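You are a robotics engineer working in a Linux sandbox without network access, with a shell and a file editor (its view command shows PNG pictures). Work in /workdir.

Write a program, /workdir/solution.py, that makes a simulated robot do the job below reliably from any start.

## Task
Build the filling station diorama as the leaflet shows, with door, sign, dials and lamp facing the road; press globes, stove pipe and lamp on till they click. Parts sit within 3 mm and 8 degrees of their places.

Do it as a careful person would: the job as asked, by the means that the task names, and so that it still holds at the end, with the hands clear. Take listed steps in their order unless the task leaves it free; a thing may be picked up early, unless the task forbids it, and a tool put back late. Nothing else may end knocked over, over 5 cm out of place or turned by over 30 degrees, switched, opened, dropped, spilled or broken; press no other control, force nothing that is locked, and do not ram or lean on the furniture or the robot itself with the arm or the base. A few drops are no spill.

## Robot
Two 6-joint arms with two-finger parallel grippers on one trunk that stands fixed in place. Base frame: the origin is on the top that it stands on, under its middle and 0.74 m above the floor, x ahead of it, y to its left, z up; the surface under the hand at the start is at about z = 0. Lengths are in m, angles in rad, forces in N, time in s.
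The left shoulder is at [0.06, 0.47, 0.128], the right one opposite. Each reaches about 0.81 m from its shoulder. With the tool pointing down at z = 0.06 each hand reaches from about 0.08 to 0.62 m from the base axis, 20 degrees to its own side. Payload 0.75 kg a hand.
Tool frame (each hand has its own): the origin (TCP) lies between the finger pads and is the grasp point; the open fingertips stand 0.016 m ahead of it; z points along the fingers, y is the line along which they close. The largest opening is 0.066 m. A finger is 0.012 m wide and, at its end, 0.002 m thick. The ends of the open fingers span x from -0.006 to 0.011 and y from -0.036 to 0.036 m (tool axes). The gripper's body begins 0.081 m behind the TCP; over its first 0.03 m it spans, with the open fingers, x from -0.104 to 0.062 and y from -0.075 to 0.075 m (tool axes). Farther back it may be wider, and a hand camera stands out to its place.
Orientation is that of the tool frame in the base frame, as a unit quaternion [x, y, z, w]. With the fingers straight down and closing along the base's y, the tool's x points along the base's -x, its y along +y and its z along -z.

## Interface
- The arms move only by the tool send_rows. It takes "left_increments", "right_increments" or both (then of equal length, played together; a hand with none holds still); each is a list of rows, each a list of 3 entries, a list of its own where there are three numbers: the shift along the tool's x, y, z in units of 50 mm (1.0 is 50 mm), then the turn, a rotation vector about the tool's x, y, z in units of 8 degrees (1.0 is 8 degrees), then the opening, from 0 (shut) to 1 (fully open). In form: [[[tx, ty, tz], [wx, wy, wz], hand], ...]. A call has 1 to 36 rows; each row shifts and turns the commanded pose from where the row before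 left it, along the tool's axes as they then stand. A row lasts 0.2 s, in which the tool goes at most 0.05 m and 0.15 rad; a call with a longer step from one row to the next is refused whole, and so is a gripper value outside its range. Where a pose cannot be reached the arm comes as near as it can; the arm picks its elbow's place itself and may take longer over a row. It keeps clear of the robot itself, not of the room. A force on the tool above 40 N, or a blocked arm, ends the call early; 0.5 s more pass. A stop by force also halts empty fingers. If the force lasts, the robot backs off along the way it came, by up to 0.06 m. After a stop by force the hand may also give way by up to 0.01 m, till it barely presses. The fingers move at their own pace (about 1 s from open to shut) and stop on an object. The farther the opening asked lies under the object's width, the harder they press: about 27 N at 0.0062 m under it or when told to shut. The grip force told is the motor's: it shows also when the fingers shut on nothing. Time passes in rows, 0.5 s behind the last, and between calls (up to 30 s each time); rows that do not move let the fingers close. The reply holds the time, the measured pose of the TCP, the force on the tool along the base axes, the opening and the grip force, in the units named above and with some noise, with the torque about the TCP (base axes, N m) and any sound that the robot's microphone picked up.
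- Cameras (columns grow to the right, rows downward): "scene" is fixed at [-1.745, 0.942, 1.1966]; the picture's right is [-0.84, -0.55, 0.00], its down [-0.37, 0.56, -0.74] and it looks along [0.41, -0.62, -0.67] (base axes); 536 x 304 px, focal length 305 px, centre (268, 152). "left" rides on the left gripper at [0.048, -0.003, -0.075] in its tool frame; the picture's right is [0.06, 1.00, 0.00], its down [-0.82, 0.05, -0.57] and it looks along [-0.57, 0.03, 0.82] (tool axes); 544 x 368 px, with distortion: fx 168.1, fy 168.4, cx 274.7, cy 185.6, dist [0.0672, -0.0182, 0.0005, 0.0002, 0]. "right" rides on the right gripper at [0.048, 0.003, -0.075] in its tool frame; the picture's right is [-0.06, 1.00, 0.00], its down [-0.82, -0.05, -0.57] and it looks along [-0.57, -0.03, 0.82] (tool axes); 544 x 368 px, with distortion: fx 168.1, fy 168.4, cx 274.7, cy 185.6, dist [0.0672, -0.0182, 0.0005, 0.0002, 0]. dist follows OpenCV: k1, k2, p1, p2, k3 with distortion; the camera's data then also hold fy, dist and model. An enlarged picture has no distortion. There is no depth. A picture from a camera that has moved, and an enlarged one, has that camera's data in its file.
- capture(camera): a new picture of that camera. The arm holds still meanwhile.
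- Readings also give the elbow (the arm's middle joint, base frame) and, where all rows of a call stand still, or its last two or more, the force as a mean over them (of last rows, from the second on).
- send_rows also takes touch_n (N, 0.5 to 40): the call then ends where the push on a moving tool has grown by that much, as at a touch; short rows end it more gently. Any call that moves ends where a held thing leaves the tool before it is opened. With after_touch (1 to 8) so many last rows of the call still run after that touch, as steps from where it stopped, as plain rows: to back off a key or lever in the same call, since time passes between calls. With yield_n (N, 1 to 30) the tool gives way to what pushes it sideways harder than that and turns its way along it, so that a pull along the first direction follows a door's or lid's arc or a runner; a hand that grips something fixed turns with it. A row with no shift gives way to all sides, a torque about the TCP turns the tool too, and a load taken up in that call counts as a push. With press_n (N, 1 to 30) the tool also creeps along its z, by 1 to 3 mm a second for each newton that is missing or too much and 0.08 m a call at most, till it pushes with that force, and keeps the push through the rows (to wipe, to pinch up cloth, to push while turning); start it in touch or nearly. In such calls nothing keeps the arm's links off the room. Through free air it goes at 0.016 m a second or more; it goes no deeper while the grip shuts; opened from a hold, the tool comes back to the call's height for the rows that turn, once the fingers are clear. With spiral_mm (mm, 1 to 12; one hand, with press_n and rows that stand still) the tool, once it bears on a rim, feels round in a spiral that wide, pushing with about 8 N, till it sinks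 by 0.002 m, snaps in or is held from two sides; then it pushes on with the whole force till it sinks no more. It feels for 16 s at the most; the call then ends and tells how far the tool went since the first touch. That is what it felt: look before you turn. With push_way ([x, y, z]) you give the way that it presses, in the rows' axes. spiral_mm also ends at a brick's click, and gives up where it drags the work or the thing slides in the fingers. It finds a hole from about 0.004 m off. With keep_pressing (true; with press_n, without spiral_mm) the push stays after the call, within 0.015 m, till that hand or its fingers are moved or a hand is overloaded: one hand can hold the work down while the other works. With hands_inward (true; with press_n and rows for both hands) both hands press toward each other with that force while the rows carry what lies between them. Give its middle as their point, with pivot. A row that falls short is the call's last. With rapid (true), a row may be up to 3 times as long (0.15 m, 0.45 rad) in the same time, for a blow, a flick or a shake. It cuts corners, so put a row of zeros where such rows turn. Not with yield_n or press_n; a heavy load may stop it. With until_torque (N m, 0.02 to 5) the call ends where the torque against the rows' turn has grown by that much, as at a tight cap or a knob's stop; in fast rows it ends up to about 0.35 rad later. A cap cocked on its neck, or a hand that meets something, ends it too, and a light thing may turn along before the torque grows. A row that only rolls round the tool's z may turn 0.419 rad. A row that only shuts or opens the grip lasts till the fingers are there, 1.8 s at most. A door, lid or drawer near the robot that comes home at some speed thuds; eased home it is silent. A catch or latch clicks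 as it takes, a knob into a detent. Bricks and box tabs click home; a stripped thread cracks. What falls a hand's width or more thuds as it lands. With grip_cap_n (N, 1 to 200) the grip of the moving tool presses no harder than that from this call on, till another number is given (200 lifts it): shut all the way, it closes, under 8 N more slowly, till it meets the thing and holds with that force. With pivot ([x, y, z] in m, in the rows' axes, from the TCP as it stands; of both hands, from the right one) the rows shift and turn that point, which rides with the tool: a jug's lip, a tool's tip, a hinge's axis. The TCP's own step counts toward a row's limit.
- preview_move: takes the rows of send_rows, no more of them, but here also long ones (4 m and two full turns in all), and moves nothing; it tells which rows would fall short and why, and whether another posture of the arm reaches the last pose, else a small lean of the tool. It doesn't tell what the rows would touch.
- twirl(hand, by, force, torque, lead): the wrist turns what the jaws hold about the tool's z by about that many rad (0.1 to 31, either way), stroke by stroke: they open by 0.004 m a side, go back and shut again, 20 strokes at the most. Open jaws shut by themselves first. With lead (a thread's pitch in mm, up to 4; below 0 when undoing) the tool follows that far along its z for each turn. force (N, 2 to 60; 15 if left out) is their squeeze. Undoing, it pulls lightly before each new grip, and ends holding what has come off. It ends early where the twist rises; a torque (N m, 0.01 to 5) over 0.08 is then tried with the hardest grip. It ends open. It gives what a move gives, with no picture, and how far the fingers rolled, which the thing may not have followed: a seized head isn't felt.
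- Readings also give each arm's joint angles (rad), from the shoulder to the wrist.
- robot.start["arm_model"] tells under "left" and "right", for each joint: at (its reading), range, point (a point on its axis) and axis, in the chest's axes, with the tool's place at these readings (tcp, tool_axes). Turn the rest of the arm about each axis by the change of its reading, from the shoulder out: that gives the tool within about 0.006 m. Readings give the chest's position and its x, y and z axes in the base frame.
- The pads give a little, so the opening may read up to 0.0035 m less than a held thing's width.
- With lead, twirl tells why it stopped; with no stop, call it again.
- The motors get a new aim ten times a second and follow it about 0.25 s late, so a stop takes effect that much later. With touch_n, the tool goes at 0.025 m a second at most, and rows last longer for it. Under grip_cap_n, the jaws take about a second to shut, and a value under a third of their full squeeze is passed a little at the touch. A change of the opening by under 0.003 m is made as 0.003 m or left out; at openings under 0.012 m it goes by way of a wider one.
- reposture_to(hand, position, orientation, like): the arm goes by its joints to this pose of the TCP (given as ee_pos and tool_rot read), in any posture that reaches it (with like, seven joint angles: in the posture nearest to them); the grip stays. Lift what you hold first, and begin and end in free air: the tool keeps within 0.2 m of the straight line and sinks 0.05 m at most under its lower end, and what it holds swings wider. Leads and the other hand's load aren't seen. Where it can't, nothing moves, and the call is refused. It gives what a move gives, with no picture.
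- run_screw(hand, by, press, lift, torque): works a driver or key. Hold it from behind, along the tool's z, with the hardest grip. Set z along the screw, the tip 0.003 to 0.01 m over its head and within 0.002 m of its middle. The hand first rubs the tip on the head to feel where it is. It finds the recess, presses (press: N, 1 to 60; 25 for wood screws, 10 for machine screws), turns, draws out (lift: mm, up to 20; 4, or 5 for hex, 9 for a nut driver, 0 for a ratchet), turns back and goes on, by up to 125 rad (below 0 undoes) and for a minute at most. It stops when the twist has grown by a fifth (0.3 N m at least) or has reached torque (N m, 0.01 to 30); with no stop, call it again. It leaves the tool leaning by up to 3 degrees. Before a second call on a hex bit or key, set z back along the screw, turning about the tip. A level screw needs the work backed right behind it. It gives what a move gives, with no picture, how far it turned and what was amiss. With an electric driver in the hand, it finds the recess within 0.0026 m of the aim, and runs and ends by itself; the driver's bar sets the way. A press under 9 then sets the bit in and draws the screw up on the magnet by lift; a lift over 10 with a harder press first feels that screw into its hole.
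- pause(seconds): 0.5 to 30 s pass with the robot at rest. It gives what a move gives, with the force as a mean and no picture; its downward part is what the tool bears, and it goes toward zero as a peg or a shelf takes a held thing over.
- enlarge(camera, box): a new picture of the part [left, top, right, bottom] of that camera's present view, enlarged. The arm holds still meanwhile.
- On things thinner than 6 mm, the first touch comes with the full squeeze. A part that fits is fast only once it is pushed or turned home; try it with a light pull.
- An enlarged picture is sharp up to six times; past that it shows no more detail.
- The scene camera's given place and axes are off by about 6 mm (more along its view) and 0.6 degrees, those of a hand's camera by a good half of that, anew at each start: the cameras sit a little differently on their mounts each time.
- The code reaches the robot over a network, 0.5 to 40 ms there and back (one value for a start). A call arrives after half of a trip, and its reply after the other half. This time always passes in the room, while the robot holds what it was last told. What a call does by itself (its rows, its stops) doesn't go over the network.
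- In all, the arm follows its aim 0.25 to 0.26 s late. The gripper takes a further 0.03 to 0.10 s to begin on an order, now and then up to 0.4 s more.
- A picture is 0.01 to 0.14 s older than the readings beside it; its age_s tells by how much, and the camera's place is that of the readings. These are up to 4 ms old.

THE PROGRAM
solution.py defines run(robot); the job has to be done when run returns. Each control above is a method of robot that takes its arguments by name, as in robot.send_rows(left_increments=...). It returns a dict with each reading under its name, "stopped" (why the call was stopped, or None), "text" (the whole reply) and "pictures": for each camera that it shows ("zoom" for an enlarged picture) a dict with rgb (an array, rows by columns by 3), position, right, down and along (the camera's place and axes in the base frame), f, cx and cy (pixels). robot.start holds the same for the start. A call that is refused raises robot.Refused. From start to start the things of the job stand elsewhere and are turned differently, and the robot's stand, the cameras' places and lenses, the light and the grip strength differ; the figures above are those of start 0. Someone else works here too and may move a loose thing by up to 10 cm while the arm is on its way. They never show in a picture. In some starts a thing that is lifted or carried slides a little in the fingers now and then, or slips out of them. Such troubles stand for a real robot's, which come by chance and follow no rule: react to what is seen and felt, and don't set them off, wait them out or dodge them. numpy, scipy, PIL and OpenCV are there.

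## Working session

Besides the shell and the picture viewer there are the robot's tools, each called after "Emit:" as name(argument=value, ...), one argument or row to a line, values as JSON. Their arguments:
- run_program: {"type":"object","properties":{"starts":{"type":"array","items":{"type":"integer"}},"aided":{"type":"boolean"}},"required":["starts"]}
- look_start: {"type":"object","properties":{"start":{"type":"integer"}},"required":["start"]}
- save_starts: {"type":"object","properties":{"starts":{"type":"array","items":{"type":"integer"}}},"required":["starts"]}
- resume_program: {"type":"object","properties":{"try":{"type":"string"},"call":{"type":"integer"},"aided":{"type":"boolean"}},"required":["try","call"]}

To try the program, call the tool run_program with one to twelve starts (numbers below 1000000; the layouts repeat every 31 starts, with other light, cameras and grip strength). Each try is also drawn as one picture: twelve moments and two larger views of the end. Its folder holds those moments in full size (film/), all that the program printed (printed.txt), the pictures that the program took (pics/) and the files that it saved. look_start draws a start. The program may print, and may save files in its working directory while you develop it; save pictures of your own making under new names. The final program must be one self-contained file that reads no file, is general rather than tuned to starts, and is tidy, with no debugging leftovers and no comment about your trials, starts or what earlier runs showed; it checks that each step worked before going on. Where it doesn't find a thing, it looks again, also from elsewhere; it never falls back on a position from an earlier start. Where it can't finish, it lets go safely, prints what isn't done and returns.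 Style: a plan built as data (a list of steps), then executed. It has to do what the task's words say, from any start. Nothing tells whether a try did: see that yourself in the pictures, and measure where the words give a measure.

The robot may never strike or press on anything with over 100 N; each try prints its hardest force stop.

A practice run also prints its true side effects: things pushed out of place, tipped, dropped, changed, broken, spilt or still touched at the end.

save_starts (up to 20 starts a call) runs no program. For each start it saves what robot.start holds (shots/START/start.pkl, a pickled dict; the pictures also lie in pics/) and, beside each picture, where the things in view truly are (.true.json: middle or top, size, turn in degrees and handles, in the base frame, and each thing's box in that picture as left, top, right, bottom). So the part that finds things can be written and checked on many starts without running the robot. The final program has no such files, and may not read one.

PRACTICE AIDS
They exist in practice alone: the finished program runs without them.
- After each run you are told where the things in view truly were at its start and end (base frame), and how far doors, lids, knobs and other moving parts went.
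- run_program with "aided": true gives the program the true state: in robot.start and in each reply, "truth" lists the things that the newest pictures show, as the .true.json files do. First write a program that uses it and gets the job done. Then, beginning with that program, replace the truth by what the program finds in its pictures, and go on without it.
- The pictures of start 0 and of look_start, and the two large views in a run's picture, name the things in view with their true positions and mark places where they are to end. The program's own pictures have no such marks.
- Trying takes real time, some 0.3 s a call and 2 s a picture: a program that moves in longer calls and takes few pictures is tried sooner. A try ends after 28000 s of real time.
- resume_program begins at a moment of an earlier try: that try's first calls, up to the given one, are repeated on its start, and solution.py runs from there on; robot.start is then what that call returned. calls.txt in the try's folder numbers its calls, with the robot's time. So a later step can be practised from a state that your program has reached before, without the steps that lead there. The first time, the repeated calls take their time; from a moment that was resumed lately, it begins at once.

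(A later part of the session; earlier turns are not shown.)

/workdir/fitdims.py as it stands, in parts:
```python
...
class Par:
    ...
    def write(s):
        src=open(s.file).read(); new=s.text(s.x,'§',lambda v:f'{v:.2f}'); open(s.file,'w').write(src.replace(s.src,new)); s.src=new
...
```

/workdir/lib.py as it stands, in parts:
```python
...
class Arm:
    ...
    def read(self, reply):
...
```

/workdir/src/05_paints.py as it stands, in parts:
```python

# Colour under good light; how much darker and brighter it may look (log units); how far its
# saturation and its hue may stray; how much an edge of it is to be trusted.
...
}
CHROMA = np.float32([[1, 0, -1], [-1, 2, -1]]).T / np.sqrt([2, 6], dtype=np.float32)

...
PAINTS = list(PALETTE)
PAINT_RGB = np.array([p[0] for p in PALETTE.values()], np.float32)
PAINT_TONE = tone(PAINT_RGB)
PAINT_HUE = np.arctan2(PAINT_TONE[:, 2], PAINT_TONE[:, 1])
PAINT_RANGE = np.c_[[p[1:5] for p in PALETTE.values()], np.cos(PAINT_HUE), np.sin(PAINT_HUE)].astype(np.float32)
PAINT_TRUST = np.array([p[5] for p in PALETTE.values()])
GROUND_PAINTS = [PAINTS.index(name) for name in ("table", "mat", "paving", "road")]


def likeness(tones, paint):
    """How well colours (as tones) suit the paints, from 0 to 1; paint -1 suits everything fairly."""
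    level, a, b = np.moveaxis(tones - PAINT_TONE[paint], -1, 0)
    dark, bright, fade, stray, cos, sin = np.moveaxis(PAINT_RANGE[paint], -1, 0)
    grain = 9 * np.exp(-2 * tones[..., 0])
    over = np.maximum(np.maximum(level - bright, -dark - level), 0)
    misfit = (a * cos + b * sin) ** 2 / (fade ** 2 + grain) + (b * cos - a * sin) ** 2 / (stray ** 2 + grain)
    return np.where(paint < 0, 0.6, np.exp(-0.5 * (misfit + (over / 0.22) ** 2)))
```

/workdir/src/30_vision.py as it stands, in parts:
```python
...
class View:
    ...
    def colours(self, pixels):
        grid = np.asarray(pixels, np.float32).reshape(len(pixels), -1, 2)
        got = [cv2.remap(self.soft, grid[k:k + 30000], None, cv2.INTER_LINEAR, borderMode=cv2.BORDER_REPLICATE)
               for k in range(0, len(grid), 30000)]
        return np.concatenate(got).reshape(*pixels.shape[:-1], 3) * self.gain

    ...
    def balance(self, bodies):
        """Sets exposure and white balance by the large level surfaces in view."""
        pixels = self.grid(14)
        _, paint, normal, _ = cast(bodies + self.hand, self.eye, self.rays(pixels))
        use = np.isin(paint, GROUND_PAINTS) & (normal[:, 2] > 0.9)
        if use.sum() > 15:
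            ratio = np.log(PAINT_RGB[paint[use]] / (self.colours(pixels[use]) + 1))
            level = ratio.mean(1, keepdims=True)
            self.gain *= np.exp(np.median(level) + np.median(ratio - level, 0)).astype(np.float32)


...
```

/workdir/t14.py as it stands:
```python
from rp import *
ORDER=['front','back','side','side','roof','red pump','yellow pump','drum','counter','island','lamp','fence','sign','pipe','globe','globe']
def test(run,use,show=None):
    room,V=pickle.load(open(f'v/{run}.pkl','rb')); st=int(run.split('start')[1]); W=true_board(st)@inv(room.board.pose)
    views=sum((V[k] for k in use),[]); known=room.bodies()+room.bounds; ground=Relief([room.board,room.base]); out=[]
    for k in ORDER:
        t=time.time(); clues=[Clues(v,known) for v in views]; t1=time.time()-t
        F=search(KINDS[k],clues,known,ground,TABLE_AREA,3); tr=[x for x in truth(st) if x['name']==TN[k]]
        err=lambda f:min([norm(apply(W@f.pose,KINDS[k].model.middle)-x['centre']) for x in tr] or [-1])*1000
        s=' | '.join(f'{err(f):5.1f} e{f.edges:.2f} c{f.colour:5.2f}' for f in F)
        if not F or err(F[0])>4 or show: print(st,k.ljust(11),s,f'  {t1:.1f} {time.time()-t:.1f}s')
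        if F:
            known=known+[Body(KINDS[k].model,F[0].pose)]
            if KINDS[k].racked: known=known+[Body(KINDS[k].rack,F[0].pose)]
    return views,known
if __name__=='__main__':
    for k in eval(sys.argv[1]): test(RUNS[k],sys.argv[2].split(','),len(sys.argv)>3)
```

```bash
cd /workdir; python - <<'E'
s=open('src/05_paints.py').read()
a=s.index('# Colour under'); b=s.index('CHROMA =')
s=s[:a]+'''# Colour under good light; how much darker and brighter it may look (log units); how much of its
# saturation gloss may take away; how far its hue may stray; how much an edge of it is to be trusted.
PALETTE = {
    "table": ((210, 209, 202), 0.9, 0.25, 0.5, 0.045, 1.0),
    "mat": ((100, 130, 165), 0.7, 0.22, 0.15, 0.045, 1.0),
    "paving": ((195, 194, 185), 0.6, 0.22, 0.5, 0.045, 1.0),
    "road": ((97, 98, 102), 0.55, 0.25, 0.5, 0.045, 1.0),
    "floor": ((155, 119, 83), 0.7, 0.22, 0.2, 0.05, 1.0),
    "grass": ((121, 142, 77), 0.6, 0.28, 0.2, 0.07, 0.3),
    "hedge": ((88, 106, 62), 1.1, 0.25, 0.3, 0.06, 1.0),
    "walnut": ((110, 68, 47), 1.2, 0.35, 0.7, 0.06, 1.0),
    "wood": ((165, 135, 92), 1.1, 0.25, 0.45, 0.05, 1.0),
    "oak": ((230, 190, 118), 0.9, 0.2, 0.35, 0.045, 1.0),
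    "cream": ((205, 197, 168), 1.2, 0.22, 0.5, 0.05, 1.0),
    "white": ((225, 225, 217), 1.25, 0.2, 0.5, 0.06, 1.0),
    "grey": ((158, 159, 156), 1.0, 0.3, 0.5, 0.055, 1.0),
    "brick": ((150, 84, 62), 0.9, 0.3, 0.35, 0.055, 1.0),
    "green": ((55, 120, 84), 1.15, 0.3, 0.4, 0.1, 1.0),
    "glass": ((101, 130, 158), 1.1, 0.25, 0.3, 0.06, 1.0),
    "red": ((225, 58, 54), 1.2, 0.6, 0.68, 0.06, 1.0),
    "yellow": ((235, 190, 48), 1.1, 0.35, 0.5, 0.09, 1.0),
    "blue": ((46, 88, 205), 1.4, 0.3, 0.45, 0.06, 1.0),
    "black": ((52, 53, 55), 1.0, 0.45, 0.5, 0.07, 1.0),
    "hand": ((47, 47, 47), 1.0, 0.55, 0.5, 0.08, 1.0),
    "other": ((128, 128, 128), 3.0, 3.0, 0.0, 3.0, 0.0),
}
'''+s[b:]
a=s.index('PAINT_HUE =')
s=s[:a]+'''PAINT_HUE = np.arctan2(PAINT_TONE[:, 2], PAINT_TONE[:, 1])
PAINT_RANGE = np.float32(np.c_[[p[1:5] for p in PALETTE.values()], np.cos(PAINT_HUE), np.sin(PAINT_HUE),
                               np.hypot(PAINT_TONE[:, 1], PAINT_TONE[:, 2])])
PAINT_TRUST = np.array([p[5] for p in PALETTE.values()] + [0.8])
GROUND_PAINTS = [PAINTS.index(name) for name in ("table", "mat", "paving", "road")]


def likeness(tones, paint):
    """How well colours (as tones) suit the paints, from 0 to 1; paint -1 suits everything fairly."""
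    level, a, b = np.moveaxis(tones - PAINT_TONE[paint], -1, 0)
    dark, bright, gloss, stray, cos, sin, saturation = np.moveaxis(PAINT_RANGE[paint], -1, 0)
    along, across = a * cos + b * sin, b * cos - a * sin
    grain = stray ** 2 + 9 * np.exp(-2 * tones[..., 0])
    faded = np.maximum(np.maximum(along, -gloss * saturation - along), 0)
    dimmed = np.maximum(np.maximum(level - bright, -dark - level), 0)
    misfit = across ** 2 / grain + faded ** 2 / (grain + (0.12 * saturation) ** 2) + (dimmed / 0.22) ** 2
    return np.where(paint < 0, 0.6, np.exp(-0.5 * misfit))

'''
open('src/05_paints.py','w').write(s)
s=open('src/30_vision.py').read()
s=s.replace("return np.concatenate(got).reshape(*pixels.shape[:-1], 3) * self.gain","return np.minimum(np.concatenate(got).reshape(*pixels.shape[:-1], 3) * self.gain, 255 * self.gain.min())")
s=s.replace('''        use = np.isin(paint, GROUND_PAINTS) & (normal[:, 2] > 0.9)
        if use.sum() > 15:
            ratio = np.log(PAINT_RGB[paint[use]] / (self.colours(pixels[use]) + 1))
            level = ratio.mean(1, keepdims=True)
            self.gain *= np.exp(np.median(level) + np.median(ratio - level, 0)).astype(np.float32)
''','''        colours = self.soft[pixels[:, 1].astype(int), pixels[:, 0].astype(int)]
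        use = np.isin(paint, GROUND_PAINTS) & (normal[:, 2] > 0.9) & (colours.max(1) < 250)
        if use.sum() > 15:
            ratio = np.log(PAINT_RGB[paint[use]] / (colours[use] + 1))
            level = ratio.mean(1, keepdims=True)
            self.gain = np.exp(np.percentile(level, 40) + np.median(ratio - level, 0)).astype(np.float32)
''')
open('src/30_vision.py','w').write(s)
s=open('t14.py').read()
s=s.replace("err(F[0])>4","err(F[0])>6")
open('t14.py','w').write(s)
E
python rp.py >/dev/null; python t14.py "range(9)" start,wide,park > v/o1 & python t14.py "range(9)" start,zoom,park > v/o2; wait; cat v/o1; echo; cat v/o2
```

```text
0 sign        708.9 e0.39 c 0.09 |   1.3 e0.28 c 0.14 | 729.8 e0.20 c 0.08   0.4 1.2s
1 front        24.0 e0.25 c 0.06 | 794.9 e0.02 c 0.00   0.5 1.5s
1 fence       268.8 e0.53 c 0.20 | 223.8 e0.18 c 0.25 |   2.3 e0.21 c 0.01   0.4 1.6s
1 sign        387.6 e0.51 c 0.42 | 384.6 e0.48 c 0.44 | 382.6 e0.45 c 0.38   0.6 1.4s
1 globe       532.5 e0.47 c-0.01 | 487.4 e0.45 c-0.02 | 289.6 e0.30 c 0.15   0.7 4.1s
1 globe       487.4 e0.45 c-0.02 | 289.6 e0.30 c 0.15 |  91.4 e0.19 c-0.10   0.6 3.2s
2 front       348.8 e0.06 c-0.00 | 794.1 e0.00 c 0.00 | 751.2 e0.00 c-0.00   0.5 1.3s
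2 sign        425.2 e0.58 c 0.30 | 416.6 e0.54 c 0.30 | 713.4 e0.53 c 0.16   0.7 1.6s
2 globe       382.3 e0.50 c 0.50 |   0.9 e0.51 c 0.39 | 437.6 e0.43 c-0.02   0.7 4.0s
4 front       754.1 e0.00 c 0.00 | 331.2 e0.00 c 0.00 | 693.5 e0.00 c 0.00   0.3 0.9s
4 back          9.3 e0.47 c 0.55 |   9.3 e0.44 c 0.54 | 100.8 e0.20 c-0.00   0.5 1.4s
4 side          9.4 e0.33 c 0.27 |  11.3 e0.30 c 0.13   0.4 1.3s
4 side         11.3 e0.30 c 0.12 | 282.0 e0.00 c 0.00   0.4 1.2s
4 roof         31.7 e0.28 c 0.63 | 855.5 e0.17 c 0.09   0.5 1.3s
4 red pump     18.0 e0.62 c 0.63 | 411.4 e0.03 c 0.04 | 603.5 e0.02 c 0.04   0.4 1.1s
4 drum         17.1 e0.48 c 0.53 |  17.1 e0.47 c 0.54 |  17.1 e0.47 c 0.54   0.4 1.5s
4 counter       6.9 e0.37 c 0.08 | 221.9 e0.13 c 0.04 | 214.7 e0.11 c 0.05   0.3 1.1s
4 island       18.0 e0.40 c 0.50 | 190.7 e0.11 c 0.25 | 154.1 e0.12 c 0.20   0.4 1.5s
4 fence       669.6 e0.38 c 0.11 |   5.7 e0.29 c 0.14 | 615.4 e0.13 c 0.18   0.6 1.5s
4 sign        697.0 e0.18 c 0.26 | 601.1 e0.18 c 0.21 | 604.4 e0.17 c 0.23   0.6 1.6s
4 pipe        913.6 e0.12 c 0.62 | 910.2 e0.08 c 0.63 | 112.1 e0.14 c-0.15   0.6 1.2s
4 globe       262.1 e0.22 c 0.18 |   8.4 e0.33 c-0.05 | 324.2 e0.20 c 0.09   0.6 3.4s
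4 globe         8.4 e0.33 c-0.05 |   5.9 e0.24 c 0.06 | 324.2 e0.20 c 0.09   0.6 3.2s
9 sign        421.6 e0.51 c 0.27 | 679.1 e0.19 c 0.20 | 690.9 e0.10 c 0.22   0.5 1.1s
9 globe       201.0 e0.35 c 0.27 | 216.9 e0.48 c-0.02 | 204.4 e0.29 c 0.23   0.5 3.0s
14 sign        613.1 e0.56 c 0.44 | 611.4 e0.52 c 0.40 |   0.4 e0.34 c 0.15   0.5 1.1s
21 lamp         19.6 e0.49 c 0.46 |  70.9 e0.29 c 0.13 |  28.1 e0.08 c-0.51   0.4 2.1s
21 sign        752.5 e0.35 c 0.31 | 772.9 e0.39 c 0.24 |   0.5 e0.29 c 0.17   0.5 1.5s
21 globe       122.5 e0.58 c-0.01 | 462.1 e0.29 c 0.21 | 485.7 e0.23 c 0.14   0.5 3.3s
25 sign        733.3 e0.50 c 0.46 | 724.5 e0.36 c 0.35 | 682.2 e0.23 c 0.29   0.6 2.2s
25 pipe        314.5 e0.27 c 0.48 | 314.1 e0.29 c 0.43 | 314.2 e0.21 c 0.49   0.6 2.0s
25 globe       246.9 e0.55 c-0.03 | 329.1 e0.30 c 0.45 | 364.5 e0.35 c-0.09   0.6 3.1s
25 globe       329.1 e0.30 c 0.45 | 260.0 e0.47 c-0.01 | 364.5 e0.35 c-0.09   0.4 3.2s
30 sign        718.7 e0.25 c 0.09 | 401.5 e0.19 c 0.06 | 534.8 e0.07 c 0.06   0.4 1.4s

0 red pump      8.4 e0.66 c 0.08 | 200.3 e0.05 c 0.15 | 200.2 e0.04 c 0.16   0.6 2.4s
0 sign        707.1 e0.43 c 0.30 |   0.4 e0.45 c 0.20 | 128.8 e0.20 c 0.00   0.5 1.4s
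1 fence       219.2 e0.23 c 0.53 | 225.9 e0.14 c 0.55 | 214.2 e0.19 c 0.40   0.7 1.4s
1 sign        229.9 e0.24 c 0.16 | 387.6 e0.14 c 0.29 | 386.5 e0.12 c 0.23   0.9 1.9s
1 globe       488.2 e0.47 c-0.00 | 531.2 e0.39 c 0.00 | 288.9 e0.23 c 0.20   0.7 4.5s
2 globe       383.2 e0.91 c 0.63 |   0.8 e0.75 c 0.58 | 443.3 e0.58 c-0.01   0.5 3.7s
4 front         8.4 e0.34 c 0.08 | 420.7 e0.01 c 0.09   0.5 1.4s
4 back          8.6 e0.87 c 0.63 |   8.6 e0.85 c 0.62 |   8.6 e0.85 c 0.62   0.5 1.2s
4 side          8.6 e0.57 c 0.34 |   9.5 e0.52 c 0.22 | 842.4 e0.00 c 0.00   0.7 1.6s
4 side          9.5 e0.52 c 0.22   0.7 1.2s
4 roof         30.0 e0.46 c 0.77 | 872.2 e0.14 c 0.25 | 859.5 e0.12 c 0.23   0.6 1.6s
4 red pump     13.3 e0.38 c 0.55 | 566.9 e0.03 c 0.08 | 233.2 e0.03 c 0.08   0.7 2.0s
4 drum         18.2 e0.50 c 0.82 |  18.2 e0.51 c 0.82 |  18.1 e0.50 c 0.83   0.8 1.8s
4 counter       9.3 e0.32 c 0.03 | 214.1 e0.12 c 0.23 | 213.4 e0.13 c 0.13   0.6 1.6s
4 island       20.2 e0.79 c 0.96 | 183.0 e0.16 c 0.69 | 179.4 e0.08 c 0.34   0.6 1.6s
4 fence       605.4 e0.15 c 0.60 |   6.1 e0.29 c 0.21 | 676.9 e0.02 c 0.63   0.7 1.8s
4 sign        233.5 e0.36 c 0.15 | 693.4 e0.11 c 0.24 | 590.9 e0.07 c 0.13   0.8 1.8s
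4 pipe        918.5 e0.05 c 0.48 | 905.6 e0.04 c 0.48 | 915.9 e0.06 c 0.42   0.6 1.2s
4 globe         6.8 e0.51 c 0.46 |  10.4 e0.31 c 0.29 | 228.3 e0.53 c-0.16   0.8 4.2s
4 globe        10.4 e0.31 c 0.29 | 410.3 e0.29 c 0.34 | 228.3 e0.53 c-0.16   0.6 3.9s
14 sign        613.6 e0.64 c 0.56 | 680.8 e0.46 c 0.29 |   0.8 e0.49 c 0.20   0.6 1.3s
21 lamp         20.4 e0.70 c 0.73 |  20.6 e0.69 c 0.70 |   0.7 e0.68 c 0.58   0.7 2.0s
21 globe       129.8 e0.56 c-0.01 | 113.2 e0.37 c-0.01 | 157.8 e0.36 c-0.30   0.6 4.2s
25 sign        374.2 e0.42 c 0.37 | 723.8 e0.38 c 0.18 | 721.8 e0.21 c 0.18   0.7 2.2s
25 pipe        337.1 e0.27 c 0.32 | 337.3 e0.27 c 0.30 | 327.2 e0.11 c 0.32   0.4 1.6s
25 globe         6.7 e0.71 c 0.63 | 253.4 e0.60 c-0.00 | 275.7 e0.28 c 0.18   0.4 3.3s
25 globe       253.4 e0.60 c-0.00 | 382.1 e0.29 c 0.33 | 275.7 e0.28 c 0.18   0.4 3.5s
30 sign        398.5 e0.42 c 0.22 | 692.0 e0.28 c 0.31 | 515.7 e0.14 c 0.04   0.3 0.8s
```

```bash
cd /workdir; ls; wc -l src/*.py
```

```text
an1.py
build.py
debug.py
dev.py
exlib.py
fitdims.py
kin_test.py
lib.py
mont.py
pal.py
pics
rp.py
runs
rv.py
shots
show.py
solution.py
src
start0
t1.py
t10.py
t11.py
t12.py
t13.py
t14.py
t15.py
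t16.py
t2.py
t3.py
t4.py
t5.py
t6.py
t7.py
t8.py
t9.py
tab.py
v
x1.py
   21 src/00_head.py
   58 src/05_paints.py
  213 src/10_geom.py
  182 src/20_models.py
   37 src/25_kit.py
  219 src/30_vision.py
  313 src/35_detect.py
   73 src/40_kin.py
   76 src/45_belief.py
  153 src/50_arm.py
  154 src/55_room.py
   68 src/60_survey.py
 1567 total
```

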